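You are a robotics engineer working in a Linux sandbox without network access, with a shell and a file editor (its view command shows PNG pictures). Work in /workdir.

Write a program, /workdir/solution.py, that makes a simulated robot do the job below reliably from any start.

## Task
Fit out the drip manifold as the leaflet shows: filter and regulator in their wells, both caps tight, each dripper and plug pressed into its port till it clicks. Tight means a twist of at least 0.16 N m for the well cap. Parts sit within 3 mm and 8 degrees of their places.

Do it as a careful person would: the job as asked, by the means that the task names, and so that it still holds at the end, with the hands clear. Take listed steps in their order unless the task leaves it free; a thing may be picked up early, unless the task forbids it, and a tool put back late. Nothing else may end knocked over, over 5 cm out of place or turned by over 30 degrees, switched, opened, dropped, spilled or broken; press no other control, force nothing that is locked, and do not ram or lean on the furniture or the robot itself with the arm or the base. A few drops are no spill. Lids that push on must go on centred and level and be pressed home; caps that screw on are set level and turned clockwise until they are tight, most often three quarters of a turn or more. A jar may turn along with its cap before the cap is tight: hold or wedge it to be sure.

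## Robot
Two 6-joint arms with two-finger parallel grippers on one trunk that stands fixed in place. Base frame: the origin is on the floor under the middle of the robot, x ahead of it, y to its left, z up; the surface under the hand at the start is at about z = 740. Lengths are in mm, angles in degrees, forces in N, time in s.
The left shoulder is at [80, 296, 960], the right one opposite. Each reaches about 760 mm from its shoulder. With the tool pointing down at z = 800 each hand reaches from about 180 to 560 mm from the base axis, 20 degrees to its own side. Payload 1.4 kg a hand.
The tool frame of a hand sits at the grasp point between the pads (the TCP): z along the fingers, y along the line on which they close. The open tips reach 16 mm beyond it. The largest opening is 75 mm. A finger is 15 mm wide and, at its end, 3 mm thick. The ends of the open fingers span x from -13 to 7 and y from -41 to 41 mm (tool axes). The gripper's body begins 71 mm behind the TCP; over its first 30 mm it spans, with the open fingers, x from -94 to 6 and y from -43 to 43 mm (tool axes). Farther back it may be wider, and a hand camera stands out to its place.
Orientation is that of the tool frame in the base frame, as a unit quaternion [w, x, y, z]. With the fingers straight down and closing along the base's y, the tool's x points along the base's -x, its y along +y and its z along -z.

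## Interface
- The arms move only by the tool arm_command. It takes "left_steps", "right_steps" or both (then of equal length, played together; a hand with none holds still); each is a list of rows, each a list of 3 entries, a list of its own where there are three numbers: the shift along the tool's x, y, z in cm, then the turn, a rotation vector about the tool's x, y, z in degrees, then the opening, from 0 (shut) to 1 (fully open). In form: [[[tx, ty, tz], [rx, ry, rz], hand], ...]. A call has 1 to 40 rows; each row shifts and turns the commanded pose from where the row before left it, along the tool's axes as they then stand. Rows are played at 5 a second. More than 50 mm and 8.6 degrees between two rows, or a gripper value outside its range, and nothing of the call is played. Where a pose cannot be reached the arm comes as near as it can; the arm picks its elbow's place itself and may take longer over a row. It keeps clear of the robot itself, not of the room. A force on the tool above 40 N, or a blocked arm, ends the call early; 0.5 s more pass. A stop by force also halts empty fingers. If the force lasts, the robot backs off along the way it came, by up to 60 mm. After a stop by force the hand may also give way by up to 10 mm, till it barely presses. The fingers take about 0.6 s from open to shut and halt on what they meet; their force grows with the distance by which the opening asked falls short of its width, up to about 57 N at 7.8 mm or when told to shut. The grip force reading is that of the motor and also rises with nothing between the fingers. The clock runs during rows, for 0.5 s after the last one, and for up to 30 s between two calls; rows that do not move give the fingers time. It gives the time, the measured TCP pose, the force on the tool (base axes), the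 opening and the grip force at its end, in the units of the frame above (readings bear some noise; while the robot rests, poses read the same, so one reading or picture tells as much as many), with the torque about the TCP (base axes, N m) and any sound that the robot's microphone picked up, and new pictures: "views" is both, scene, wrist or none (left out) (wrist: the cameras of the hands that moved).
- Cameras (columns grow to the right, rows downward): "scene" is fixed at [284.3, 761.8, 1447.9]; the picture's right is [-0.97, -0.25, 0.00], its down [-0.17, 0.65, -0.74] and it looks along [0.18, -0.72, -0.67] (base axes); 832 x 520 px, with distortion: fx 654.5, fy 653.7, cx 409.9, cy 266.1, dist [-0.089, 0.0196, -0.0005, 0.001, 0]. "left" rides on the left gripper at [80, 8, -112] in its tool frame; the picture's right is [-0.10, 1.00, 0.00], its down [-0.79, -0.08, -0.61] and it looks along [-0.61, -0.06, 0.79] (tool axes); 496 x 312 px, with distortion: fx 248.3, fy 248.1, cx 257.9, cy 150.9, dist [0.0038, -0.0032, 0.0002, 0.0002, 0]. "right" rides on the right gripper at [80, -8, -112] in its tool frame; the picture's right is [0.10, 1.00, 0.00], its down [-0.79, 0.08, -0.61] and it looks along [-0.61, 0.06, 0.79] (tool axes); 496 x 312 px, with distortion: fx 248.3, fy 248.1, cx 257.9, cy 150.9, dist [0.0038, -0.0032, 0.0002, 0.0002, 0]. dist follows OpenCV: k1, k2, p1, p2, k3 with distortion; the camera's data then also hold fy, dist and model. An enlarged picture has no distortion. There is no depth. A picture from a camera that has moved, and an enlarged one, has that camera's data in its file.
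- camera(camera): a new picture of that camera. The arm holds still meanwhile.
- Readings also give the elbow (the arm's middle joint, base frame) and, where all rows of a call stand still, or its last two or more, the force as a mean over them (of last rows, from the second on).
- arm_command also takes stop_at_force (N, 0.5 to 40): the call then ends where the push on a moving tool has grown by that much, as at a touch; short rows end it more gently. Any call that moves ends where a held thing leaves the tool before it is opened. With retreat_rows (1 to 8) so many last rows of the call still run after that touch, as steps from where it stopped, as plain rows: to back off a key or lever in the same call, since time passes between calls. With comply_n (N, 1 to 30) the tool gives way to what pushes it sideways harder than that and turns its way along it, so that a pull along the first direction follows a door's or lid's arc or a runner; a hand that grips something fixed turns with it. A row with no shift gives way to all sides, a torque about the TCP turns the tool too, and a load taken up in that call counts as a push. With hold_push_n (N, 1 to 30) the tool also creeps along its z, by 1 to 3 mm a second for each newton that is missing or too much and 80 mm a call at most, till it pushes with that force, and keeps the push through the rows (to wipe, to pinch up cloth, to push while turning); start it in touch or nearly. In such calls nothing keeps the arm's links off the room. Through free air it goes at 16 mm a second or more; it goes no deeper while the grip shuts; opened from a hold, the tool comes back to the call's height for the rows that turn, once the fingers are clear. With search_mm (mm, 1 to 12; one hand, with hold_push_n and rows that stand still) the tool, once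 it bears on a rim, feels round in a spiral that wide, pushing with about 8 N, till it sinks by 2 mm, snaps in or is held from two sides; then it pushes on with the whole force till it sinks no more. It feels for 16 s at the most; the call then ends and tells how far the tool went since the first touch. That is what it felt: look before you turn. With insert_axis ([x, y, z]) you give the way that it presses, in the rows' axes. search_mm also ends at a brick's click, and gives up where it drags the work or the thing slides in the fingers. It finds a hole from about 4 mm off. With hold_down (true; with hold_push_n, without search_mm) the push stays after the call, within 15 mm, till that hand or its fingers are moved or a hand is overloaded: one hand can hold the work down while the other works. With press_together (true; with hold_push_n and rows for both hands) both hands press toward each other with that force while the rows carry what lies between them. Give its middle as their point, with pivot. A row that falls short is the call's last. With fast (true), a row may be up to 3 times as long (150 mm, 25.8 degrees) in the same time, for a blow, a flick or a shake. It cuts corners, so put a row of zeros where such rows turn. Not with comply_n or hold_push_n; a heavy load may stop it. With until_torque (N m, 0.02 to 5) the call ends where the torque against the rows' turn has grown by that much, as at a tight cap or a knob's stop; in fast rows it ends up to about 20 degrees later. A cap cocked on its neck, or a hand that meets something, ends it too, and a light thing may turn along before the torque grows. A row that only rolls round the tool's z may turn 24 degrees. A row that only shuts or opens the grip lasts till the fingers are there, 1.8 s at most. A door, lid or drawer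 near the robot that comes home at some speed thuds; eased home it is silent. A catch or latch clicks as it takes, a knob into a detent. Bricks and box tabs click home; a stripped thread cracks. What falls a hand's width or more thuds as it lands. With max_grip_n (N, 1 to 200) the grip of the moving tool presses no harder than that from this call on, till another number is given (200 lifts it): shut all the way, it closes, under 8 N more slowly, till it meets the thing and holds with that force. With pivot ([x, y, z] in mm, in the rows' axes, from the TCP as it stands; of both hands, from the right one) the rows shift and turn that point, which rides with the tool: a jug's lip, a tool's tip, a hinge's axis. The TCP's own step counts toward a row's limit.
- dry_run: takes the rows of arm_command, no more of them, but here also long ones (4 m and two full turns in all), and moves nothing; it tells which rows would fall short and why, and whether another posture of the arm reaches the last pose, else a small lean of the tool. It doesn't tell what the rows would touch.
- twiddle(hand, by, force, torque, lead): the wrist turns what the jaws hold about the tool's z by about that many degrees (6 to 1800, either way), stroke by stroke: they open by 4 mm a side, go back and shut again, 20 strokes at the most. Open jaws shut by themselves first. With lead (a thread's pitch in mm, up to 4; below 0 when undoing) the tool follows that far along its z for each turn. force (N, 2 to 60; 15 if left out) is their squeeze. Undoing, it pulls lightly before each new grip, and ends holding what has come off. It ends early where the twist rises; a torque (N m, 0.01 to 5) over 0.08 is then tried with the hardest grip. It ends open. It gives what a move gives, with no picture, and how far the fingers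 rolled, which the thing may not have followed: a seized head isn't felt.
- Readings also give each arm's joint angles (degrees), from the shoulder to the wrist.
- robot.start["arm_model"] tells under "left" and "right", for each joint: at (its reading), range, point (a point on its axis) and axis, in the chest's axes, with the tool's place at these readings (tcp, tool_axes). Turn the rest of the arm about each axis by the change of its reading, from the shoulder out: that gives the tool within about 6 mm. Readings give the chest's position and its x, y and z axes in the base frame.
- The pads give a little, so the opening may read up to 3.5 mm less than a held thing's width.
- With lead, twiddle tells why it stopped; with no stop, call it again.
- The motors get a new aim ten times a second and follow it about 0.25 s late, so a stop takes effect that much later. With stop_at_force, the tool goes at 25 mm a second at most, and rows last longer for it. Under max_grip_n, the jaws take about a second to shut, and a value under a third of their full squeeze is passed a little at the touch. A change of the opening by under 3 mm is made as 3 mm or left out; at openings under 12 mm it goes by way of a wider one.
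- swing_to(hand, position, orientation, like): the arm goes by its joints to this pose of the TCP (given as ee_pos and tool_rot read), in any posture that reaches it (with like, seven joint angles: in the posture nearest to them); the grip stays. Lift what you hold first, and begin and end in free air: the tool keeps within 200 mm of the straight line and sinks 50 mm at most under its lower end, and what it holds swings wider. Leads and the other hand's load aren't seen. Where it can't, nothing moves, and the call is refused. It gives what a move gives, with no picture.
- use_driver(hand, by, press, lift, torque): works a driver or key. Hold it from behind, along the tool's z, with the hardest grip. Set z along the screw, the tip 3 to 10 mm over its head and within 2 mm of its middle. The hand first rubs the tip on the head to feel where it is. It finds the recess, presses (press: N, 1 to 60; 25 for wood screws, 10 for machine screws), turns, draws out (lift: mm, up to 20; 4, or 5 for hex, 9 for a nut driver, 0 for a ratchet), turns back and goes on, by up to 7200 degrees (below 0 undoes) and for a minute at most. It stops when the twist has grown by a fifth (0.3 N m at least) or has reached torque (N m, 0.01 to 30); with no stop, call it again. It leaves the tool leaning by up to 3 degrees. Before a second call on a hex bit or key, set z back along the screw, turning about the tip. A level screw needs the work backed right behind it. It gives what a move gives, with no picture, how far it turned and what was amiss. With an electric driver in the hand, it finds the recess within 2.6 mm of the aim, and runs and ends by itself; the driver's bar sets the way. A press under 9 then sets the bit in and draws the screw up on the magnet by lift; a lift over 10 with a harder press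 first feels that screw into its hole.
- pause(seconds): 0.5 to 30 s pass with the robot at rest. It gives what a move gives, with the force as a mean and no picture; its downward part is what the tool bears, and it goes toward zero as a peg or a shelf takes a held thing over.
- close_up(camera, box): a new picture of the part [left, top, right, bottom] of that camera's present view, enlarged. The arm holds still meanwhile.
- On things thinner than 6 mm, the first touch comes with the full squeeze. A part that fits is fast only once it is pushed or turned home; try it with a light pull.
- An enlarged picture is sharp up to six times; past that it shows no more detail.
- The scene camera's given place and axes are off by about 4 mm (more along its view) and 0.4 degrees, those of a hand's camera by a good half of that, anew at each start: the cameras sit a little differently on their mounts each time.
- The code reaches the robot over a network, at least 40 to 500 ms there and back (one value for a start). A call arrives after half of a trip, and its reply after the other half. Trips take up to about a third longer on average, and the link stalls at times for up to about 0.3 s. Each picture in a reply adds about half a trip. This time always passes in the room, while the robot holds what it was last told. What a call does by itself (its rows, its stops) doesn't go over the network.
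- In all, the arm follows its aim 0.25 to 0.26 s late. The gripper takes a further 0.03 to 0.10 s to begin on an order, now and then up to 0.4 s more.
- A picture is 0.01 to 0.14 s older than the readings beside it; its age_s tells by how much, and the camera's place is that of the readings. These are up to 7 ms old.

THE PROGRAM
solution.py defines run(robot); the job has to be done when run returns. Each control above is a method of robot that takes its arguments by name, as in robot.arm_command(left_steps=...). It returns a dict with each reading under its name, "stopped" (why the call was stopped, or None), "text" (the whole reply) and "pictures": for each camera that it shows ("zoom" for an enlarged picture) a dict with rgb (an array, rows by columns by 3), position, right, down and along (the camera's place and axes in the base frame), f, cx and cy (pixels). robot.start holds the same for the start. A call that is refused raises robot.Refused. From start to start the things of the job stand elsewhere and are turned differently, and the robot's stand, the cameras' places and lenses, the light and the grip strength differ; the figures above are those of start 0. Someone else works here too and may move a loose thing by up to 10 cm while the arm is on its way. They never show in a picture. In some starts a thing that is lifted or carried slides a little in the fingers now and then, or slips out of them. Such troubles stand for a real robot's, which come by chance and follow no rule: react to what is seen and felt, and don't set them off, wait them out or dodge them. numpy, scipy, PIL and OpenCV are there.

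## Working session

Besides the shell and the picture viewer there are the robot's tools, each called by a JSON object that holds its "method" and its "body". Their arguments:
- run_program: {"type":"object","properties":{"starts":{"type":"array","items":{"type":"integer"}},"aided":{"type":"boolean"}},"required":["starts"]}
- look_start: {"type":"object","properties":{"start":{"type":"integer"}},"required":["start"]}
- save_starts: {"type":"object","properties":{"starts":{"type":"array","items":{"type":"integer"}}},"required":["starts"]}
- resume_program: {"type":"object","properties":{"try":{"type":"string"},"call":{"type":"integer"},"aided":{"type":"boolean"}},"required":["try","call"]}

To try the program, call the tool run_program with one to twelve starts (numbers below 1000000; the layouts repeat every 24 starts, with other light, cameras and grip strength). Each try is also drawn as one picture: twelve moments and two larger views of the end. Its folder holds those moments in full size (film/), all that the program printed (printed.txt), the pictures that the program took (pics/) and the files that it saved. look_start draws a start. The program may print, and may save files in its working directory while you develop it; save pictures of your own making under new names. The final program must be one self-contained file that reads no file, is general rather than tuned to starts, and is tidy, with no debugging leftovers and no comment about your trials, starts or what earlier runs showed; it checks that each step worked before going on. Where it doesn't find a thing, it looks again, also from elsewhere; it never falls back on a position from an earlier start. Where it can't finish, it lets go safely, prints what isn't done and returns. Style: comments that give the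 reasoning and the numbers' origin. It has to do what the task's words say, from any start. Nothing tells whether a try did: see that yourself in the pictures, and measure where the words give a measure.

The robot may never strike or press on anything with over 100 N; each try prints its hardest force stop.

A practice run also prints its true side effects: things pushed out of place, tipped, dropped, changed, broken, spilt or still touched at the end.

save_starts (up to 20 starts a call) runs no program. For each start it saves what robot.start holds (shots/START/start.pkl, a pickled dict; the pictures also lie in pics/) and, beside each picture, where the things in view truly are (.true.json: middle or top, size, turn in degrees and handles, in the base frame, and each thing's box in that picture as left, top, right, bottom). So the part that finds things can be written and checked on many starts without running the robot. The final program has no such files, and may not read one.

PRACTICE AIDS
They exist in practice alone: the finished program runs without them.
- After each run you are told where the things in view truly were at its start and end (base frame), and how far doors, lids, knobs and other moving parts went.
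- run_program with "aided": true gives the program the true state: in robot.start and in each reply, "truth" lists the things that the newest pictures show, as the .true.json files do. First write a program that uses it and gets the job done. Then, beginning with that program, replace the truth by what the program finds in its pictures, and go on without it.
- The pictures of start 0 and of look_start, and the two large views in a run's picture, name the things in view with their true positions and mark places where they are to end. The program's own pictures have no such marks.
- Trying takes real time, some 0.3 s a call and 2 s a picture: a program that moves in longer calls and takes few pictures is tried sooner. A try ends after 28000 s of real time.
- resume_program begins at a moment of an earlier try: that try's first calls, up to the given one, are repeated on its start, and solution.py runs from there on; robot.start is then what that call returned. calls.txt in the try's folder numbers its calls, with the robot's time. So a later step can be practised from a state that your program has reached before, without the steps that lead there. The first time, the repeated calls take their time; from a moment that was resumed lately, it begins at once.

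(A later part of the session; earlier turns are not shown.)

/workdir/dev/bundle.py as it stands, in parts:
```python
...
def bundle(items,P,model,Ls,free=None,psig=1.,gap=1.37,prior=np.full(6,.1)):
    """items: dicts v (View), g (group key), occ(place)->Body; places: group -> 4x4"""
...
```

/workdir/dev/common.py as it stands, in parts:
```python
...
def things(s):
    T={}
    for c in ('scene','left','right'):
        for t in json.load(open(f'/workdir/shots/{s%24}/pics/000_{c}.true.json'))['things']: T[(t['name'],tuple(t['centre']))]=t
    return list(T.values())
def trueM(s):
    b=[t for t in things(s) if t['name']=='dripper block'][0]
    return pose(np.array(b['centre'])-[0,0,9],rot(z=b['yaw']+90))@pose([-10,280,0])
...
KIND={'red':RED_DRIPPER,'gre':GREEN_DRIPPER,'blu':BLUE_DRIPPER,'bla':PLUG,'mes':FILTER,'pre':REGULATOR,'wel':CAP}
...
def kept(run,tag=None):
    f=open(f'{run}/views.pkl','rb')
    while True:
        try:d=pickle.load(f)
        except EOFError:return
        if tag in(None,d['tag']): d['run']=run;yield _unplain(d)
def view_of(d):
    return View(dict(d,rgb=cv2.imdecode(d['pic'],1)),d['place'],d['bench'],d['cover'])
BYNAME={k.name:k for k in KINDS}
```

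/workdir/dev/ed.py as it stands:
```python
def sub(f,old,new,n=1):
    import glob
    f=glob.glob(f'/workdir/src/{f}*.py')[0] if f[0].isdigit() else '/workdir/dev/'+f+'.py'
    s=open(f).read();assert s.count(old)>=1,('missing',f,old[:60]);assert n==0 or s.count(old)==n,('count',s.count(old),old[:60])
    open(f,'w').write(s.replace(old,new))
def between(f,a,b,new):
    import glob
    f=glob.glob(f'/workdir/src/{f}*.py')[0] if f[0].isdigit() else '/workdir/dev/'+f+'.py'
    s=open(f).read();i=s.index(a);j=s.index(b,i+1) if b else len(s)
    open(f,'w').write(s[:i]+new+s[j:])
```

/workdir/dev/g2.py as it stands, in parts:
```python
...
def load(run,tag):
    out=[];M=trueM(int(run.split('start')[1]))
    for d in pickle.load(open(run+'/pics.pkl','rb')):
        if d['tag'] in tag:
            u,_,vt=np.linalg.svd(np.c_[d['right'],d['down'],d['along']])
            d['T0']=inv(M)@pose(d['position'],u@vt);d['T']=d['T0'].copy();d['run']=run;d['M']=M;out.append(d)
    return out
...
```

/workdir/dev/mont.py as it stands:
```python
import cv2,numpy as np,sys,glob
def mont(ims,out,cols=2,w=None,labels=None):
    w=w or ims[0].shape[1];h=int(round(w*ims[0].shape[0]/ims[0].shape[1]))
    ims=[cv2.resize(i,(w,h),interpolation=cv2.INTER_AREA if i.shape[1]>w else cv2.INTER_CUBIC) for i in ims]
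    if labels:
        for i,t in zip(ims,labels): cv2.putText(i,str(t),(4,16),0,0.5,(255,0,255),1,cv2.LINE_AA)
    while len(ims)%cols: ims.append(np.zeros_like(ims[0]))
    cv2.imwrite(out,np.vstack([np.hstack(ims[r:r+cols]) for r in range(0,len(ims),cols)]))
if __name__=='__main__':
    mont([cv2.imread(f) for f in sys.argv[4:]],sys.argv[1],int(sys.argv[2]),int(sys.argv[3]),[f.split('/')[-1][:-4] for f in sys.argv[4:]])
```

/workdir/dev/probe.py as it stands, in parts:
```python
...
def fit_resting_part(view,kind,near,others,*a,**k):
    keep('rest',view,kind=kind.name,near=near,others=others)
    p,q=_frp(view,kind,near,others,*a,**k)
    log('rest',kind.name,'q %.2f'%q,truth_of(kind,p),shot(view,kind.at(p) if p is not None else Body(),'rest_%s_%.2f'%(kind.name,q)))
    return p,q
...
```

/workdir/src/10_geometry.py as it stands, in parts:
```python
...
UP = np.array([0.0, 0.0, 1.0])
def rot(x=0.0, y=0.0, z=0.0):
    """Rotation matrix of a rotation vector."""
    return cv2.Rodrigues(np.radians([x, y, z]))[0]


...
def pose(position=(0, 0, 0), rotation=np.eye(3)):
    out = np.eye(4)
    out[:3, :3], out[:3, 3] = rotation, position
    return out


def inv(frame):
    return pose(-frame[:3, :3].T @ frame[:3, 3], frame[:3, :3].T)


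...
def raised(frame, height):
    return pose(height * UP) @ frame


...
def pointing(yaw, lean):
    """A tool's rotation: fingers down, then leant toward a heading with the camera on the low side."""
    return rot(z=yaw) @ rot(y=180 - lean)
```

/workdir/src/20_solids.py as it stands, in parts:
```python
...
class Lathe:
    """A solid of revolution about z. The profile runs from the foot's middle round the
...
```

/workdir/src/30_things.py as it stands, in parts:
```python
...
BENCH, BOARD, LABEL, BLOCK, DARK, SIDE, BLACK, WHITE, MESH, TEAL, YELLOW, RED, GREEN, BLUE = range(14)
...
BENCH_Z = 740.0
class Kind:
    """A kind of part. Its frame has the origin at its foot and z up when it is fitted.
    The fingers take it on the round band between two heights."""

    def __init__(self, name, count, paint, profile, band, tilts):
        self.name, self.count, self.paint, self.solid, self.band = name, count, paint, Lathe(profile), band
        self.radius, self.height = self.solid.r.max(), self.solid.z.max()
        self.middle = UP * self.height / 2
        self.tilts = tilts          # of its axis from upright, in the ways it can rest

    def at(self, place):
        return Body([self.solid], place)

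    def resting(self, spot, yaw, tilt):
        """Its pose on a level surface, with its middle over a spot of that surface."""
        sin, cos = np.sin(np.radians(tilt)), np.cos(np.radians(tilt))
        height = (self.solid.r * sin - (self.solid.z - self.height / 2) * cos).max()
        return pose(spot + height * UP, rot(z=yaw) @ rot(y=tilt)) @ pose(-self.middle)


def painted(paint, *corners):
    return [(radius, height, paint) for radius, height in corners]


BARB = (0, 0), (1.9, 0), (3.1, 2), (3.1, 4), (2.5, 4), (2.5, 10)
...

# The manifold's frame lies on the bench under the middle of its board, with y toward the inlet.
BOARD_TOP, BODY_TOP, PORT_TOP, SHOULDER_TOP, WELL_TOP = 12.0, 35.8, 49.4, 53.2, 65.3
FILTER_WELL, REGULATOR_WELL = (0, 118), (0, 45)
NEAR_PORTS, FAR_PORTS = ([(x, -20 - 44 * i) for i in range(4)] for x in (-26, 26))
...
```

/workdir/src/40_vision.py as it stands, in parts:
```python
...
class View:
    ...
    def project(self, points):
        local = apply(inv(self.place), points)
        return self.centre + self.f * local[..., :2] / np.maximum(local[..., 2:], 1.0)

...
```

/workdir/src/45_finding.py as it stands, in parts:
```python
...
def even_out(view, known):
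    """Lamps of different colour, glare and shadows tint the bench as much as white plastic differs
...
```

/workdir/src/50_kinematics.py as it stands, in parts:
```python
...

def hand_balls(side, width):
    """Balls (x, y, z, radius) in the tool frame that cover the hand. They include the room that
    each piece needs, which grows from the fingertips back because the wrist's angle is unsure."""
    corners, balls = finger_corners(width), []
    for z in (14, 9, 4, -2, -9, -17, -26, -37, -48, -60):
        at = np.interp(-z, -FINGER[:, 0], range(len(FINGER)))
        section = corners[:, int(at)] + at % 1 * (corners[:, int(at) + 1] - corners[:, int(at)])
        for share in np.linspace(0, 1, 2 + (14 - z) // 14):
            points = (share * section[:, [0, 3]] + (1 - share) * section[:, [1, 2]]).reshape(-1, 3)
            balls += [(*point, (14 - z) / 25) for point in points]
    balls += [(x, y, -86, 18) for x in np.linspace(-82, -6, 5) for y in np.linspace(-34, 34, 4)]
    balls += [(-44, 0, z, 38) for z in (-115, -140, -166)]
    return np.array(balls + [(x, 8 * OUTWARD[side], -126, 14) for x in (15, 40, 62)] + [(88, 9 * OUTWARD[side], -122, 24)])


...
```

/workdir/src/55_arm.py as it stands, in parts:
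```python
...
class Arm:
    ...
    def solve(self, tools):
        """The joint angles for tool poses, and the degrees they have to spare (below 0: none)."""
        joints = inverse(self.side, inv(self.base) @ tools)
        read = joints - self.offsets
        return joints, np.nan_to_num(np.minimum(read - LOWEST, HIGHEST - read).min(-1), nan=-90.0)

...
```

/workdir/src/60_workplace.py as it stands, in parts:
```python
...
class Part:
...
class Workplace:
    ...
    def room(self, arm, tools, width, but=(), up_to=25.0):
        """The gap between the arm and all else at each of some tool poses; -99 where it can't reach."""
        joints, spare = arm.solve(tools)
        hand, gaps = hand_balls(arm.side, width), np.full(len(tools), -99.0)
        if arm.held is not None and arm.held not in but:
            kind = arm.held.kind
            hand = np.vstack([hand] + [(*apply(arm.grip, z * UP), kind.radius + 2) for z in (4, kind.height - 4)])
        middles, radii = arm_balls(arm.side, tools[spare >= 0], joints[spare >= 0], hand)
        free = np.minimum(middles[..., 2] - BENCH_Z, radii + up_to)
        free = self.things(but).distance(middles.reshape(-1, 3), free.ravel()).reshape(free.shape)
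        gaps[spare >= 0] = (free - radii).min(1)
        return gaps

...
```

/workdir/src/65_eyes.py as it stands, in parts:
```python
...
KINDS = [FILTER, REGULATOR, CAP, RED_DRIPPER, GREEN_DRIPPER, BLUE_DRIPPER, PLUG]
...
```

```bash
cd /workdir && for s in 8 13 21; do grep -E "mount|cal|cpu|<" runs/013_start$s/log.txt | cut -c1-190 | head -8; grep rest runs/013_start$s/log.txt | grep -v dripper | sed 's/ at \[[^]]*\]//' | cut -c8-130; done
```

```text
  90.0 #35 mount [-0.09  1.78 -3.11] 0.6096879366557988
  90.0 #35 cal 6 [-0.07 -0.52 -0.14 -1.14 -0.18  4.48] cam [-0.45  0.18 -0.02] [ 0.   -0.05 -0.  ] rms [0.13 0.14 0.27 0.18 0.1  0.12]
 125.8 #49 mount [-2.67  1.52 -1.61] 0.61639185257032
 125.8 #49 cal 6 [ 0.18  0.04 -0.59  4.28  0.64  1.34] cam [-0.47  0.09  0.47] [ 0.38 -0.01 -0.01] rms [0.57 1.7  0.64 0.14 0.11 0.18]
 125.8 #49 cpu 46.542533601 parts 12 manifold [497.4  -97.19 740.  ] [ 0.   0.  -0.3] block [ 505.7  -377.68  740.  ] leaflet [763.37   3.59 868.01]
#10 rest filter q 0.00  o001
#10 rest plug q 0.83 yaw -104 tilt 90.0 | TRUE err [14.4  1.9  0.3] yaw 77.0 tilt 90 o002
#11 rest filter q 0.00  o003
#11 rest plug q 0.65 yaw -16 tilt 90.1 | TRUE err [16.4  3.8  0.2] yaw 161.0 tilt 90 o004
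#12 rest cap q 0.66 yaw 55 tilt 179.7 | TRUE err [17.   1.9 -0.1] yaw 1.0 tilt 0 o005
#20 rest regulator q 0.74 yaw -120 tilt 0.1 | TRUE err [19.1  3.3  0.5] yaw -91.0 tilt 0 o012
#21 rest cap q 0.65 yaw 61 tilt 179.7 | TRUE err [18.9  1.9 -0. ] yaw 27.0 tilt 0 o013
#22 rest filter q 0.63 yaw -142 tilt 0.1 | TRUE err [19.9  4.7  0.5] yaw 95.0 tilt 0 o014
#53 rest plug q 0.77 yaw -103 tilt 90.0 | TRUE err [13.5  2.7  0.4] yaw 77.0 tilt 90 o027
#55 rest plug q 0.54 yaw -105 tilt 89.9 | TRUE err [13.6  3.   0.1] yaw 77.0 tilt 90 o028
#57 rest plug q 0.86 yaw -19 tilt 89.9 | TRUE err [18.6  4.5  0.4] yaw 161.0 tilt 90 o029
#59 rest plug q 0.69 yaw -19 tilt 89.9 | TRUE err [17.6  4.3  0.5] yaw 161.0 tilt 90 o030
#61 rest cap q 0.65 yaw 171 tilt 0.3 | TRUE err [14.7  3.6 -1.4] yaw 1.0 tilt 0 o031
#63 rest cap q 0.83 yaw -157 tilt 179.9 | TRUE err [20.   2.6 -3.4] yaw 1.0 tilt 0 o032
#66 rest regulator q 0.49 yaw 94 tilt 0.1 | TRUE err [14.2  8.3 -0.5] yaw -91.0 tilt 0 o033
#68 rest regulator q 0.71 yaw -138 tilt 0.1 | TRUE err [23.9  2.   0.2] yaw -91.0 tilt 0 o034
#70 rest cap q 0.59 yaw 165 tilt 0.0 | TRUE err [21.9  3.7 -0.2] yaw 27.0 tilt 0 o035
#72 rest cap q 0.62 yaw -115 tilt 0.1 | TRUE err [18.1  3.3 -2.3] yaw 27.0 tilt 0 o036
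#74 rest filter q 0.58 yaw 149 tilt 0.2 | TRUE err [15.1  3.4 -0.2] yaw 95.0 tilt 0 o037
#76 rest filter q 0.55 yaw 112 tilt 0.1 | TRUE err [23.3  3.   0.2] yaw 95.0 tilt 0 o038
  69.5 #39 mount [-0.17  0.23  1.21] 0.6006176016469377
  69.5 #39 cal 6 [-0.18 -0.19 -0.01  1.59  1.05  0.33] cam [-0.6   0.02  0.23] [ 0.09  0.13 -0.  ] rms [0.49 0.28 0.39 0.06 0.09 0.12]
 108.4 #52 mount [ 2.08  0.29 -1.2 ] 0.569175991861648
 108.4 #52 cal 6 [ 0.04  0.25  0.02  1.48 -2.02  4.62] cam [-0.42 -0.11 -0.33] [0.13 0.22 0.06] rms [0.32 0.4  0.27 0.07 0.07 0.15]
 108.4 #52 cpu 26.784243871 parts 12 manifold [478.3   97.15 740.  ] [ 0.    0.   -0.15] block [ 487.38 -182.54  740.  ] leaflet [805.58  -3.86 868.01]
#10 rest filter q 0.00  o001
#10 rest plug q 0.69 yaw -82 tilt 90.0 | TRUE err [-2.3 -2.3  0.2] yaw 99.0 tilt 90 o002
#11 rest filter q 0.00  o003
#11 rest plug q 0.52 yaw -27 tilt 90.0 | TRUE err [-3.4 -2.1  0.2] yaw 155.0 tilt 90 o004
#12 rest cap q 0.47 yaw -101 tilt 179.7 | TRUE err [-2.  -1.9 -0.1] yaw 89.0 tilt 0 o005
#20 rest regulator q 0.82 yaw 104 tilt 0.6 | TRUE err [-1.2 -2.1  0.3] yaw 116.0 tilt 0 o012
#21 rest cap q 0.58 yaw 100 tilt 0.1 | TRUE err [-1.9 -0.9  0.3] yaw 89.0 tilt 0 o013
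#22 rest cap q 0.49 yaw 177 tilt 0.1 | TRUE err [-1.3 -1.9  0.2] yaw 49.0 tilt 0 o014
#23 rest filter q 0.78 yaw 125 tilt 0.6 | TRUE err [-1.6 -3.1  0.4] yaw 27.0 tilt 0 o015
#26 rest cap q 0.51 yaw 177 tilt 0.1 | TRUE err [-1.3 -1.9  0.2] yaw 49.0 tilt 0 o016
#57 rest plug q 0.86 yaw -81 tilt 90.1 | TRUE err [-2.4 -3.1  0.8] yaw 99.0 tilt 90 o029
#59 rest plug q 0.91 yaw -81 tilt 89.9 | TRUE err [-1.9 -2.2  0.3] yaw 99.0 tilt 90 o030
#61 rest plug q 0.52 yaw -26 tilt 90.1 | TRUE err [-7.7 -3.4 -0.2] yaw 155.0 tilt 90 o031
#63 rest plug q 0.58 yaw -26 tilt 90.0 | TRUE err [-3.8 -3.   0.4] yaw 155.0 tilt 90 o032
#66 rest regulator q 0.84 yaw 152 tilt 179.4 | TRUE err [-1.4 -2.1  0.5] yaw 116.0 tilt 0 o033
#68 rest regulator q 0.71 yaw -36 tilt 0.0 | TRUE err [ 0.9 -0.4  0.3] yaw 116.0 tilt 0 o034
#70 rest cap q 0.66 yaw -29 tilt 0.2 | TRUE err [-0.  -1.5 -0.8] yaw 89.0 tilt 0 o035
#72 rest cap q 0.83 yaw 176 tilt 180.0 | TRUE err [-1.8 -1.6 -2.3] yaw 89.0 tilt 0 o036
#74 rest filter q 0.70 yaw -169 tilt 0.4 | TRUE err [ 0.5 -3.7 -1.2] yaw 27.0 tilt 0 o037
#76 rest filter q 0.71 yaw -135 tilt 0.4 | TRUE err [ 1.5 -3.  -1.2] yaw 27.0 tilt 0 o038
#78 rest cap q 0.66 yaw 35 tilt 179.9 | TRUE err [-0.2 -2.4 -2.5] yaw 49.0 tilt 0 o039
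#80 rest cap q 0.92 yaw 128 tilt 179.9 | TRUE err [ 1.  -0.4 -2.8] yaw 49.0 tilt 0 o040
  93.7 #36 mount [ 2.02  2.39 -3.34] 0.6948512045347189
  93.7 #36 cal 6 [-0.06 -0.32  0.5  -0.64  1.21 -0.01] cam [-0.54  0.13 -0.16] [ 0.1  -0.45 -0.02] rms [0.28 0.37 0.3  0.17 0.09 0.11]
 129.1 #50 mount [ 2.71 -2.25 -1.23] 0.37615571776155715
 129.1 #50 cal 6 [-0.02 -0.11  0.76  2.18  1.04  0.65] cam [-1.22 -0.11  0.99] [0.22 0.   0.03] rms [0.38 0.47 0.4  0.11 0.12 0.12]
 129.1 #50 cpu 46.574490155 parts 10 manifold [ 479.22 -106.37  740.  ] [ 0.    0.   -0.01] block [ 488.92 -386.74  740.01] leaflet [811.78 -68.86 868.  ]
#10 rest filter q 0.43 yaw -15 tilt 90.0 | TRUE err [-150.2 -681.4  -15. ] yaw 20.0 tilt 0 o001
#10 rest plug q 0.81 yaw -18 tilt 89.9 | TRUE err [-1.4 -6.5  0.3] yaw 163.0 tilt 90 o002
#11 rest filter q 0.16 yaw -138 tilt 90.0 | TRUE err [ 453.5 -577.5  -15. ] yaw 20.0 tilt 0 o003
#11 rest plug q 0.76 yaw 62 tilt 90.0 | TRUE err [-1.6 -7.8  0.2] yaw -119.0 tilt 90 o004
#19 rest regulator q 0.75 yaw -114 tilt 0.1 | TRUE err [-0.  -5.4  0.5] yaw 131.0 tilt 0 o011
#20 rest cap q 0.67 yaw 57 tilt 179.7 | TRUE err [-1.2 -7.3 -0.1] yaw 156.0 tilt 0 o012
#21 rest filter q 0.21 yaw 162 tilt 89.9 | TRUE err [-81.1 -25.5 -15.2] yaw 20.0 tilt 0 o013
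#54 rest plug q 0.00  o026
#56 rest plug q 0.00  o027
#58 rest plug q 0.67 yaw 62 tilt 89.9 | TRUE err [-3.2 -5.6 -0.8] yaw -119.0 tilt 90 o028
#60 rest plug q 0.62 yaw 62 tilt 90.0 | TRUE err [-1.9 -5.2 -0.6] yaw -119.0 tilt 90 o029
#63 rest regulator q 0.83 yaw 144 tilt 0.1 | TRUE err [  2.4 -10.8  -0.4] yaw 131.0 tilt 0 o030
#65 rest regulator q 0.77 yaw 154 tilt 0.1 | TRUE err [-0.2 -7.9 -0.7] yaw 131.0 tilt 0 o031
#67 rest cap q 0.60 yaw -24 tilt 0.1 | TRUE err [-0.4 -5.8 -1.4] yaw 156.0 tilt 0 o032
#69 rest cap q 0.56 yaw -63 tilt 0.4 | TRUE err [-1.9 -7.5 -3. ] yaw 156.0 tilt 0 o033
```

```bash
cd /workdir && rm -f v/a.jpg; python dev/mont.py v/a.jpg 4 496 runs/013_start8/o02[1-6]*.jpg runs/013_start8/o03[2-4]*.jpg runs/013_start8/o03[678]*.jpg; grep sight runs/013_start8/log.txt | tail -6
```

```text
 125.8 #49 sight True q 0.79 [29.05 14.47  0.33] [ 3.26  0.51 -0.68] o021
 125.8 #49 sight True q 0.77 [27.   12.68 -4.55] [ 3.31  0.91 -0.6 ] o022
 125.8 #49 sight True q 0.74 [27.11 13.67 -1.93] [ 3.13  0.76 -0.77] o023
 125.8 #49 sight True q 0.75 [25.33  8.82 -5.03] [ 2.11  1.55 -0.54] o024
 125.8 #49 sight True q 0.87 [25.07 11.31 -0.49] [ 2.57  1.17 -0.61] o025
 125.8 #49 sight True q 0.70 [16.    6.94  1.64] [ 1.07  2.18 -0.6 ] o026
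```

View /workdir/v/a.jpg

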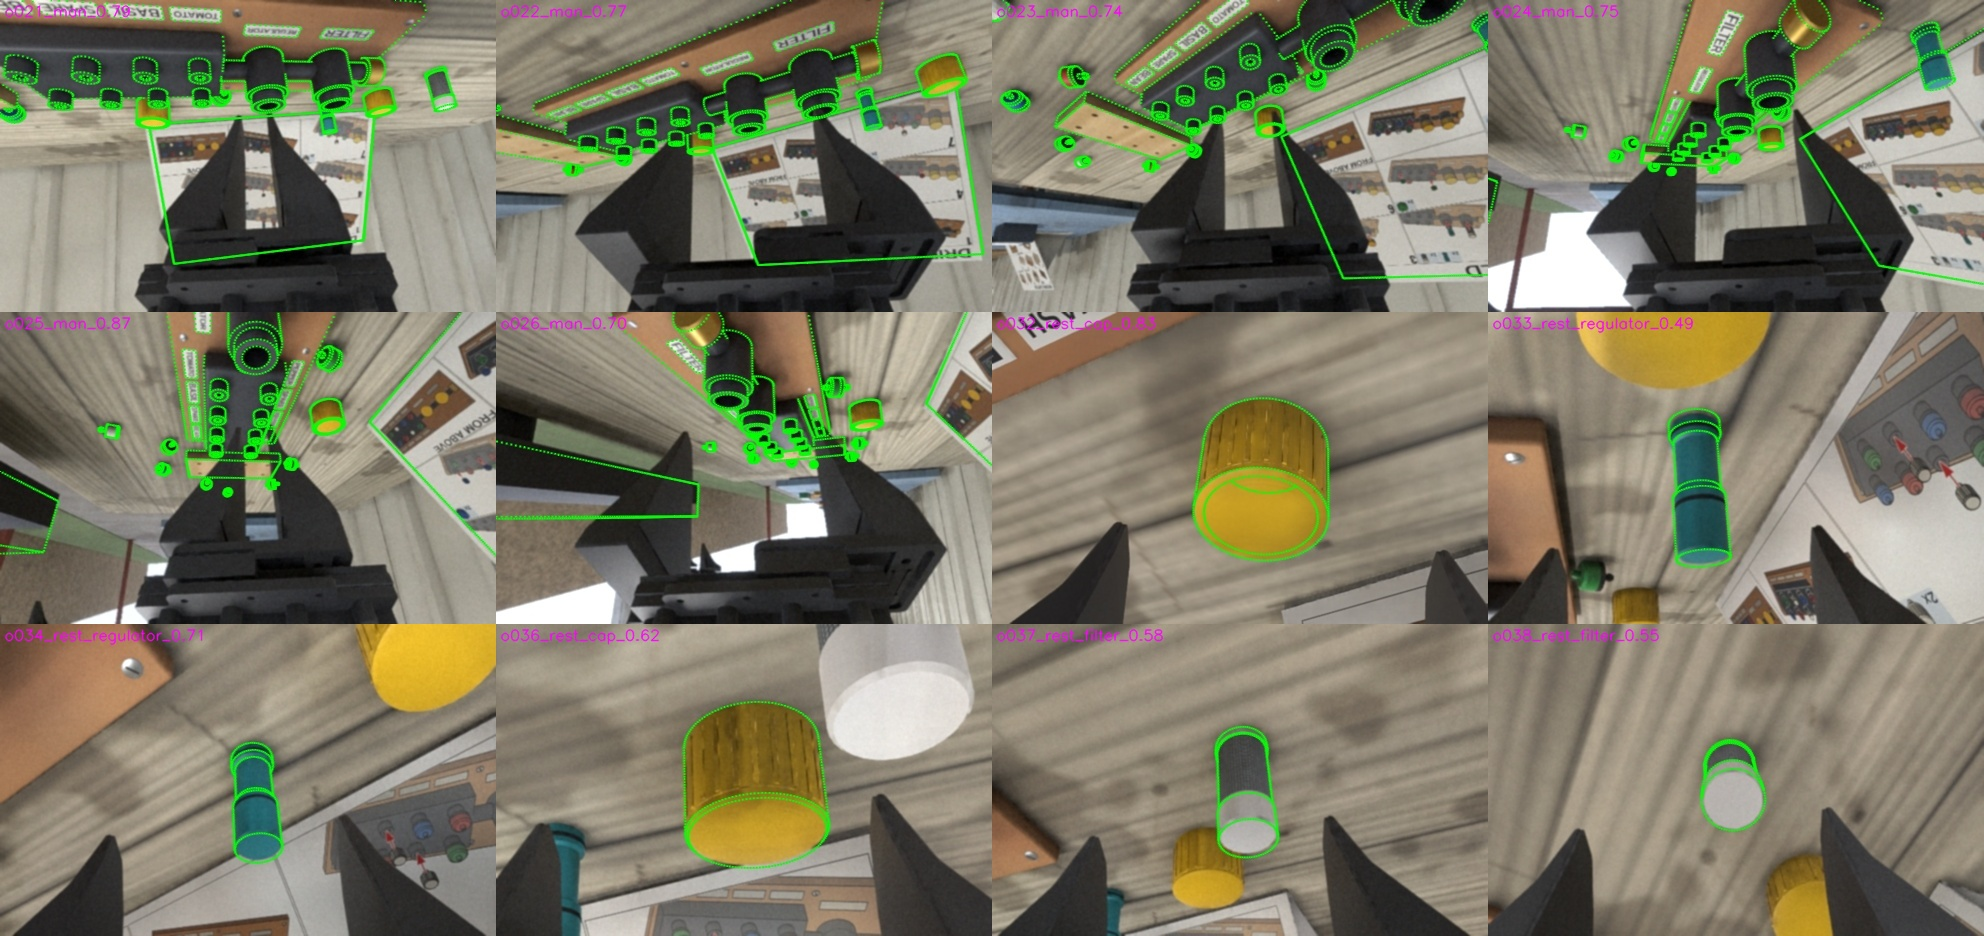

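```bash
cd /workdir/dev && export OMP_NUM_THREADS=1 OPENBLAS_NUM_THREADS=1 && cat bundle.py | head -40; cat > t4.py <<'E'
from common import *
ims=[]
for run,ns in (('8',(5,31,33,29,37,27)),('13',(35,33,30,37)),('21',(30,32))):
    for d in kept('/workdir/runs/013_start'+run,'rest'):
        if d['n'] in ns:
            im=cv2.imdecode(d['pic'],1)[:,:,::-1];h,w=im.shape[:2];r=int(h*.36) if w<600 else int(h*.16)
            c=view_of(d).project(d['near'])
            ims.append(cv2.resize(cv2.getRectSubPix(np.ascontiguousarray(im),(2*r,2*r),tuple(map(float,c))),(460,460),interpolation=cv2.INTER_CUBIC))
cv2.imwrite('/workdir/v/a.jpg',np.vstack([np.hstack(ims[i:i+4]) for i in (0,4,8)]))
E
rm -f ../v/a.jpg; python t4.py
```

```text
from common import *
def alledges(B,eye,gap):
    P=[];T=[]
    for s,pl in B.pieces:
        p,t=s.edges(apply(inv(pl),eye),gap);P.append(apply(pl,p));T.append(t@pl[:3,:3].T)
    return np.vstack(P),np.vstack(T)
def bundle(items,P,model,Ls,free=None,psig=1.,gap=1.37,prior=np.full(6,.1)):
    """items: dicts v (View), g (group key), occ(place)->Body; places: group -> 4x4"""
    keys=list(P) if free is None else free;nk=len(keys)
    groups=sorted({d['g'] for d in items});N=nk+6*len(groups)
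    for L in Ls:
        H=np.diag(np.r_[np.full(nk,1/psig**2),np.tile(prior,len(groups))]);g=np.zeros(N);rs=[]
        S=model(P);Ss=[model({**P,k:P[k]+1e-4}) for k in keys]
        for d in items:
            v=d['v'];B=Body(S,d['place']);O=d['occ'](d['place']) if 'occ' in d else Body();gp=gap*d.get('gap',1)
            X,T=alledges(B,v.eye,gp);m=v.shows(X);m[m]=~(B+O).hides(v.eye,X[m])
            if m.sum()<5:continue
            u,n=edge_normals(v,X[m],T[m]);W=B+O+v.cover.moved(v.place)
            a,b=(np.maximum(W.hit(v.eye,v.rays(u+s*n))[1],0) for s in(1.5,-1.5))
            off,c=find_edges(v,u,n,(PAINT_MEAN[a]-PAINT_MEAN[b])*EDGE_WEIGHTS,L)
            w=c**2/(1+(off/(.4*L))**2)**2;J=np.zeros((len(u),nk+6))
            for i,s in enumerate(Ss):
                X2=alledges(Body(s,d['place']),v.eye,gp)[0]
                if len(X2)==len(X): J[:,i]=((v.project(X2[m])-u)*n).sum(1)/1e-4
            fr=Freedom(d['place'][:3,3],1,1)
            for i in range(6): J[:,nk+i]=((v.project(apply(fr.motion(np.eye(6)[i]*1e-3),X[m]))-u)*n).sum(1)/1e-3
            ix=np.r_[:nk,nk+6*groups.index(d['g'])+np.arange(6)]
            H[np.ix_(ix,ix)]+=J.T@(w[:,None]*J);g[ix]+=J.T@(w*off);rs.append(np.sqrt((w*off**2).sum()/max(w.sum(),1e-9)))
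        x=np.linalg.solve(H,g)
        for i,k in enumerate(keys): P[k]+=x[i]*1.3
        for d in items: d['place']=Freedom(d['place'][:3,3],1,1).motion(1.3*x[nk+6*groups.index(d['g']):][:6])@d['place']
    print('%.3f'%np.mean(rs),{k:round(float(v),2) for k,v in P.items()})
    return P
```

View /workdir/v/a.jpg

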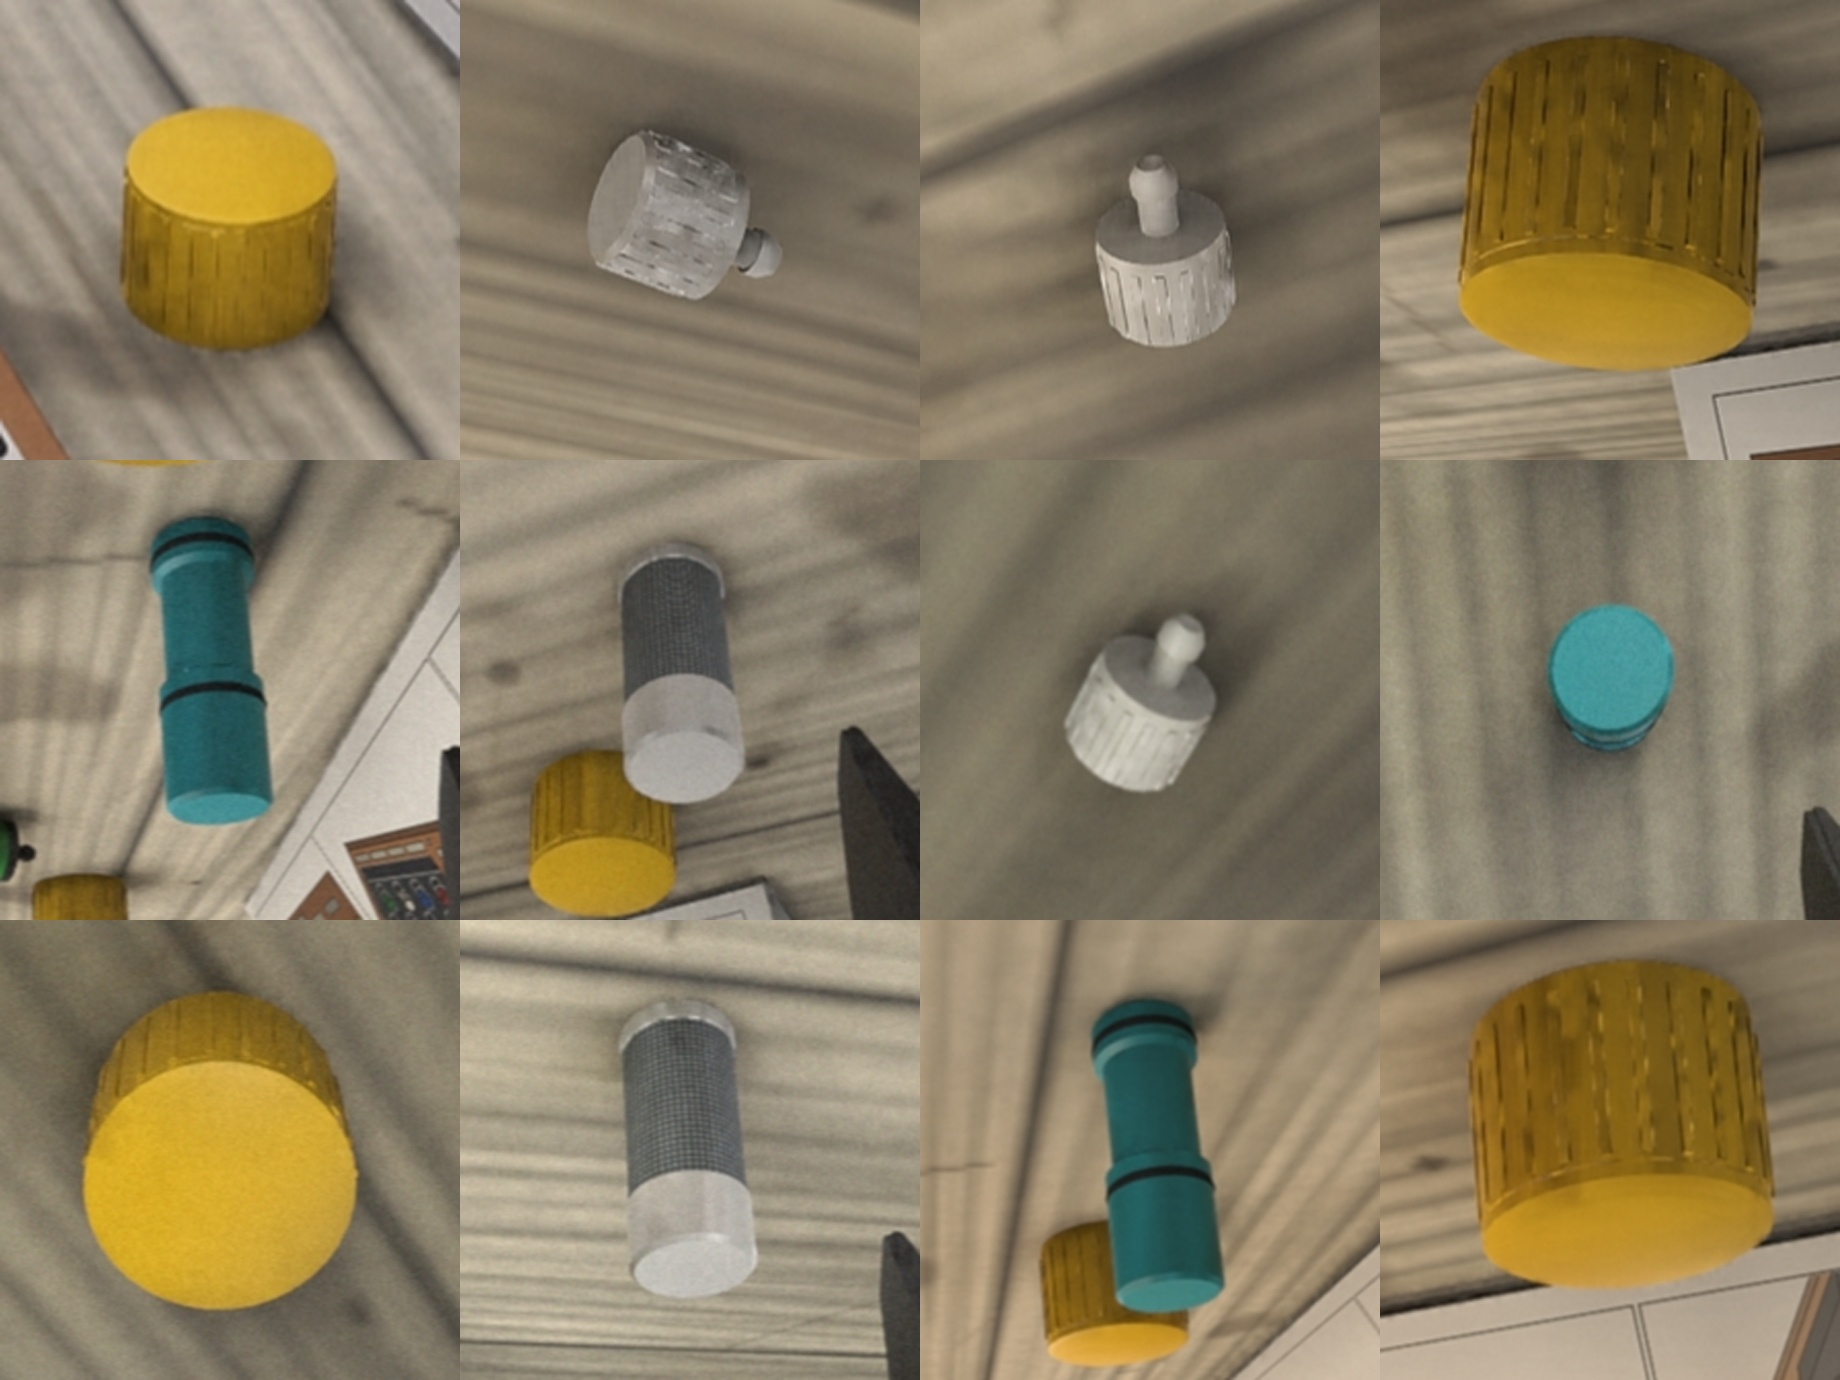

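```bash
cd /workdir/dev && export OMP_NUM_THREADS=1 OPENBLAS_NUM_THREADS=1 && cat > t5.py <<'E'
from bundle import *
barb=lambda P:[(0,0),(P['b0'],0),(P['b1'],P['z1']),(P['b1'],P['z2']),(P['b2'],P['z2']+.7),(P['b2'],P['z3'])]
MOD={'cap':(dict(r=21.2,h=30.5,rt=20.6),lambda P:painted(YELLOW,(0,0),(P['r'],0),(P['r'],P['h']-1.2),(P['rt'],P['h']),(0,32))),
'regulator':(dict(r=10,a=2.3,b=4,c=6,d=8,w=8.5,e=28,f=30,g=31.6,i=33.3,h=55,rt=9.2),lambda P:painted(TEAL,(0,0),(P['r'],0),(P['r'],P['a']))+painted(BLACK,(P['r'],P['b']))+painted(TEAL,(P['r'],P['c']),(P['w'],P['d']),(P['w'],P['e']),(P['r'],P['f']),(P['r'],P['g']))+painted(BLACK,(P['r'],P['i']))+painted(TEAL,(P['r'],P['h']-1),(P['rt'],P['h']),(0,P['h']))),
'filter':(dict(r=12,a=4,w=11.4,b=41,h=55,rt=11),lambda P:painted(WHITE,(0,0),(P['r'],0),(P['r'],P['a']),(P['w'],P['a']))+painted(MESH,(P['w'],P['b']))+painted(WHITE,(P['r'],P['b']),(P['r'],P['h']-1),(P['rt'],P['h']),(0,P['h']))),
'plug':(dict(b0=1.9,b1=3.1,b2=2.5,z1=2,z2=3.5,z3=10,r=9.3,rt=8,h=25,c=23.8),lambda P:painted(WHITE,*barb(P),(P['r'],P['z3']),(P['r'],P['c']),(P['rt'],P['h']),(0,P['h'])))}
D=[d for r in ('8','13','21') for d in kept('/workdir/runs/013_start'+r,'rest')]
for name,(P,prof) in MOD.items():
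    k=BYNAME[name];k.tilts=k.tilts[:1];items=[]
    for d in D:
        if d['kind']!=name: continue
        v=even_out(view_of(d),d['others']);p,q=fit_resting_part(v,k,d['near'],d['others'])
        if q>.45: items.append(dict(v=v,g=len(items),place=p,occ=lambda pl,o=d['others']:o,gap=.6))
    print(name,len(items));bundle(items,P,lambda P:[Lathe(prof(P))],[4,4,3,3,3,2,2,2,2,2],prior=np.array([.01,.01,3,20,20,1]))
    print(np.array([i['place'][2,3]-740 for i in items]))
E
python t5.py
```

```text
cap 14
0.309 {'r': 21.1, 'h': 30.28, 'rt': 20.76}
[ 0.01  0.86 -1.03 -0.74 -0.61 -1.21 -0.67 -1.2  -1.2   0.84  0.89  0.51  0.24 -1.32]
regulator 9
0.281 {'r': 9.96, 'a': 3.08, 'b': 4.99, 'c': 4.99, 'd': 8.04, 'w': 8.38, 'e': 26.43, 'f': 30.21, 'g': 33.16, 'i': 33.16, 'h': 54.2, 'rt': 9.02}
[-0.76 -3.19  0.04  0.69  2.12  1.17 -0.73  1.05 -0.1 ]
filter 6
0.306 {'r': 11.67, 'a': 4.57, 'w': 11.47, 'b': 39.93, 'h': 54.33, 'rt': 11.19}
[-1.13 -2.12  0.79  0.73 -0.02  0.18]
plug 16
0.339 {'b0': 1.99, 'b1': 3.21, 'b2': 2.6, 'z1': 2.23, 'z2': 4.01, 'z3': 9.83, 'r': 9.24, 'rt': 8.02, 'h': 24.79, 'c': 23.73}
[ 9.08  9.35  9.99  9.52  9.46 10.98  8.77  8.85 12.05  9.39  8.41 10.55  9.75  8.79  7.25  8.17]
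```

```bash
cd /workdir/dev && export OMP_NUM_THREADS=1 OPENBLAS_NUM_THREADS=1 && python - <<'E'
from ed import *
sub('30','''    The fingers take it on the round band between two heights."""

    def __init__(self, name, count, paint, profile, band, tilts):
        self.name, self.count, self.paint, self.solid, self.band = name, count, paint, Lathe(profile), band
''','''    The fingers take it across its axis at one height, its neck."""

    def __init__(self, name, count, paint, profile, neck, tilts):
        self.name, self.count, self.paint, self.solid, self.neck = name, count, paint, Lathe(profile), neck
''')
between('30','BARB = ',"# The manifold's frame",'''BARB = (0, 0), (2, 0), (3.2, 2.2), (3.2, 4), (2.6, 4.7), (2.6, 10)


def dripper(colour, paint):
    profile = (painted(BLACK, *BARB, (11, 10), (11, 14))
               + painted(paint, (11, 23), (9, 25), (2.5, 25), (2.5, 27.6), (3.1, 28), (2, 31), (0, 31)))
    return Kind(colour + " dripper", 2, paint, profile, 19, (90, 49, 134))


RED_DRIPPER, GREEN_DRIPPER, BLUE_DRIPPER = dripper("red", RED), dripper("green", GREEN), dripper("blue", BLUE)
PLUG = Kind("plug", 2, WHITE, painted(WHITE, *BARB, (9.25, 10), (9.25, 23.8), (8, 25), (0, 25)), 19, (90, 54, 180))
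FILTER = Kind("filter", 1, WHITE,
              painted(WHITE, (0, 0), (11.9, 0), (11.9, 4.5), (11.5, 4.5)) + painted(MESH, (11.5, 40))
              + painted(WHITE, (11.9, 40), (11.9, 53.8), (11.2, 54.7), (0, 54.7)), 51, (0, 90, 180))
REGULATOR = Kind("regulator", 1, TEAL,
                 painted(TEAL, (0, 0), (10, 0), (10, 3)) + painted(BLACK, (10, 5))
                 + painted(TEAL, (8.4, 8), (8.4, 26.5), (10, 30.2), (10, 32.2)) + painted(BLACK, (10, 34.2))
                 + painted(TEAL, (10, 53.7), (9, 54.7), (0, 54.7)), 51, (0, 90, 180))
CAP = Kind("cap", 2, YELLOW, painted(YELLOW, (0, 28), (18, 28), (18, 0), (21.1, 0), (21.1, 29.1), (20.7, 30.3), (0, 32)),
           20, (0, 90, 180))

''')
sub('60','''        free = np.minimum(middles[..., 2] - BENCH_Z, radii + up_to)
''','''        # Heights are known better than places, so a gap to the bench counts threefold.
        free = radii + np.minimum(3 * (middles[..., 2] - radii - BENCH_Z), up_to)
''')
E
cat > ../src/70_plan.py <<'E'
# --------------------------------------------------------------------------------------
# Planning. A part that lies on its side has to turn by a right angle on its way, so the hand
# takes it leaning one way and sets it leaning the other. Each choice has a merit: 1 where
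# there is room and reach to spare, 0 where there is none.
# --------------------------------------------------------------------------------------

Grip = namedtuple("Grip", "pose width merit")       # the part in the tool frame
Hold = namedtuple("Hold", "merit tool opening")     # the hand at a part that rests somewhere
Plan = namedtuple("Plan", "merit arm grip take put")

PAD_POINTS = {(-1.5, 0, 6): 1.0, (-0.5, 0, 8.5): 0.9, (0.5, 0, 11.5): 0.5}     # with their merits
HOVER = 40.0    # mm above a part from where the hand looks at it and goes straight down


def grips(kind):
    """Across its axis at any lean; or end to end, which only serves to shift it."""
    found = []
    for pad, merit in PAD_POINTS.items():
        found += [Grip(pose(pad, pointing(0, lean).T) @ pose(-kind.neck * UP), 2 * kind.radius, merit)
                  for lean in range(-180, 180, 5)]
        found += [Grip(pose(pad, rot(x=turn)) @ pose(-kind.middle), kind.height, 0.6 * merit) for turn in (90, -90)]
    return found


def merit_of(amount, ample):
    """Rises steeply from none, and still a little beyond what is ample."""
    share = np.maximum(amount, 0) / ample
    return 0.9 * np.minimum(share, 1) + 0.1 * share / (share + 1)


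def best_hold(place, arm, part, where, grip, gaps=(22, 14, 8), least=0.02):
    """The best way for a hand to be at a part with some grip. The part is round, so the hand may be anywhere round its axis."""
    tools = where @ SPINS @ inv(grip.pose)
    # On a slanting line the fingers would push a part into the bench or lift it off it.
    merits = grip.merit * merit_of(arm.solve(tools)[1] + 1, 10) * (1 - 1.5 * tools[:, 2, 1] ** 2) * (tools[:, 2, 2] < -0.3)
    merits *= arm.solve(raised(tools, HOVER))[1] >= 0
    tools, merits, best = tools[merits > least], merits[merits > least], Hold(0.0, None, None)
    for gap in gaps:
        bonus = merit_of(gap, gaps[0]) ** 0.5
        if len(tools) and merits.max() * bonus > best.merit:
            room = place.room(arm, np.vstack([tools, raised(tools, HOVER / 2), raised(tools, HOVER)]), grip.width + gap, [part])
            total = merits * bonus * merit_of(room.reshape(3, -1).min(0), 6)
            if total.max() > best.merit:
                best = Hold(total.max(), tools[total.argmax()], grip.width + gap)
    return best


SPINS = np.array([pose(rotation=rot(z=spin)) for spin in range(0, 360, 10)])


def plan_fitting(place, part, where, seat, puts):
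    """The best way to bring a part from a pose to its seat with one grip. The holds at the seat are kept in `puts`."""
    best = Plan(0.0, None, None, None, None)
    for arm in place.arms:
        for i, grip in enumerate(grips(part.kind)):
            if grip.pose[2, 2] > -0.3 or grip.merit < best.merit or puts.get((arm, i), grip).merit <= best.merit:
                continue
            take = best_hold(place, arm, part, where, grip, least=best.merit)
            if take.merit > best.merit:
                if (arm, i) not in puts:
                    puts[arm, i] = best_hold(place, arm, part, raised(seat, 4), grip._replace(merit=1), gaps=(10,))
                if take.merit * puts[arm, i].merit > best.merit:
                    best = Plan(take.merit * puts[arm, i].merit, arm, grip, take, puts[arm, i])
    return best


E
sed -i '1i from collections import namedtuple\nfrom functools import lru_cache\n' ../src/10_geometry.py
python - <<'E'
from ed import *
sub('50','def hand_balls','@lru_cache(64)\ndef hand_balls')
sub('70','def grips','@lru_cache\ndef grips')
E
cat > lay.py <<'E'
from common import *
class R: pass
SEATS={'filter':[(*FILTER_WELL,25)],'regulator':[(*REGULATOR_WELL,25)],'cap':[(*FILTER_WELL,54),(*REGULATOR_WELL,54)],
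'red dripper':[NEAR_PORTS[0],FAR_PORTS[2]],'green dripper':[FAR_PORTS[0],NEAR_PORTS[3]],'blue dripper':[NEAR_PORTS[1],FAR_PORTS[3]],'plug':[FAR_PORTS[1],NEAR_PORTS[2]]}
LF=[(205,70),(227,39),(201,-114),(181,-44),(249,108),(231,-69),(234,78),(273,24),(208,98),(222,-50),(184,62),(231,122),(226,-111),(265,-114),(254,120),(184,82),(268,-109),(212,-98),(225,-112),(241,83),(232,-45),(251,23),(242,47),(239,-72)]
def layout(s):
    r=R();r.start=pickle.load(open(f'/workdir/shots/{s}/start.pkl','rb'));W=Workplace(r);W.manifold=trueM(s)
    W.block=W.manifold@pose((10,-280,0));W.leaflet=W.manifold@pose((*LF[s],0))
    for t in things(s):
        k=KIND.get(t['name'][:3])
        if k: W.parts.append(Part(k,k.resting(np.r_[t['centre'][:2],740],t['yaw']+180*(k is PLUG),min(k.tilts,key=lambda x:abs(x-t['tilt'])))))
    return W
def desc(p):
    if p.arm is None: return '-'
    L=lambda T:np.degrees(np.arctan2(-T[2,0],-T[2,2]))
    return '%.2f%s(%.0f/%.0f t%.2f p%.2f)'%(p.merit,p.arm.side[0],L(p.take.tool),L(p.put.tool),p.take.merit,p.put.merit)
if __name__=='__main__':
  for s in map(int,sys.argv[1:]):
    W=layout(s);t0=time.time();o=[]
    for k in KINDS:
        for p,st in zip([p for p in W.parts if p.kind is k],SEATS[k.name]):
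            seat=W.manifold@pose((*st,39.4)[:3]);pl=plan_fitting(W,p,p.place,seat,{});o.append(k.name[:3]+' '+desc(pl));p.place=seat
    print(s,'%.0fs'%(time.time()-t0),' '.join(o))
E
python lay.py 0 1 2 3 4 8
```

```text
0 8s fil 0.84l(-45/-45 t0.93 p0.91) reg 0.85l(-35/-35 t0.94 p0.91) cap 0.86l(10/10 t0.94 p0.91) cap 0.85l(-35/-35 t0.94 p0.91) red 0.74r(30/-60 t0.83 p0.89) red 0.83r(-25/65 t0.90 p0.91) gre 0.81r(-30/60 t0.89 p0.91) gre 0.02r(25/-65 t0.02 p0.86) blu 0.27l(25/-65 t0.30 p0.90) blu 0.04r(35/-55 t0.04 p0.91) plu - plu 0.35r(35/-55 t0.46 p0.77)
1 8s fil 0.85l(-45/-45 t0.94 p0.91) reg 0.83l(-45/-45 t0.93 p0.90) cap 0.85l(-45/-45 t0.94 p0.91) cap 0.82l(25/25 t0.92 p0.89) red 0.04r(25/-65 t0.04 p0.91) red 0.83r(-25/65 t0.91 p0.91) gre 0.63r(50/-40 t0.70 p0.90) gre 0.83r(-30/60 t0.91 p0.91) blu - blu 0.30r(-20/70 t0.37 p0.82) plu 0.04r(40/-50 t0.28 p0.13) plu 0.04r(30/-60 t0.15 p0.26)
2 7s fil 0.85l(-45/-45 t0.94 p0.90) reg 0.70l(60/60 t0.85 p0.83) cap 0.82l(25/25 t0.92 p0.90) cap 0.85r(20/20 t0.94 p0.91) red 0.75r(35/-55 t0.82 p0.91) red - gre 0.64r(-25/65 t0.70 p0.91) gre 0.83r(-25/65 t0.91 p0.91) blu - blu - plu 0.07r(45/-45 t0.45 p0.16) plu -
3 7s fil 0.85l(0/0 t0.94 p0.91) reg 0.85l(-35/-35 t0.93 p0.91) cap 0.85l(-45/-45 t0.94 p0.91) cap 0.86l(20/20 t0.94 p0.91) red 0.73r(25/-65 t0.82 p0.89) red 0.57r(40/-50 t0.63 p0.90) gre 0.15l(50/-40 t0.19 p0.76) gre 0.83l(-25/65 t0.90 p0.92) blu 0.31l(25/-65 t0.34 p0.90) blu 0.75r(35/-55 t0.82 p0.91) plu 0.02r(-20/70 t0.03 p0.49) plu -
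4 7s fil 0.84r(-45/-45 t0.93 p0.91) reg 0.72r(40/40 t0.83 p0.86) cap 0.86r(20/20 t0.94 p0.91) cap 0.86r(20/20 t0.94 p0.91) red 0.75r(25/-65 t0.82 p0.91) red 0.47r(30/-60 t0.83 p0.57) gre 0.72r(40/-50 t0.80 p0.90) gre 0.38r(-30/60 t0.41 p0.91) blu 0.81r(-40/50 t0.89 p0.91) blu - plu 0.73r(-30/60 t0.81 p0.91) plu -
8 6s fil 0.84l(-50/-50 t0.93 p0.91) reg 0.76l(30/30 t0.83 p0.91) cap 0.84r(20/20 t0.92 p0.91) cap 0.83l(20/20 t0.93 p0.89) red 0.74r(35/-55 t0.82 p0.91) red 0.82r(-35/55 t0.90 p0.92) gre - gre 0.82r(-25/65 t0.90 p0.91) blu 0.52r(50/-40 t0.57 p0.90) blu 0.54r(35/-55 t0.59 p0.91) plu 0.62r(-25/65 t0.82 p0.76) plu 0.28r(-20/70 t0.34 p0.83)
```

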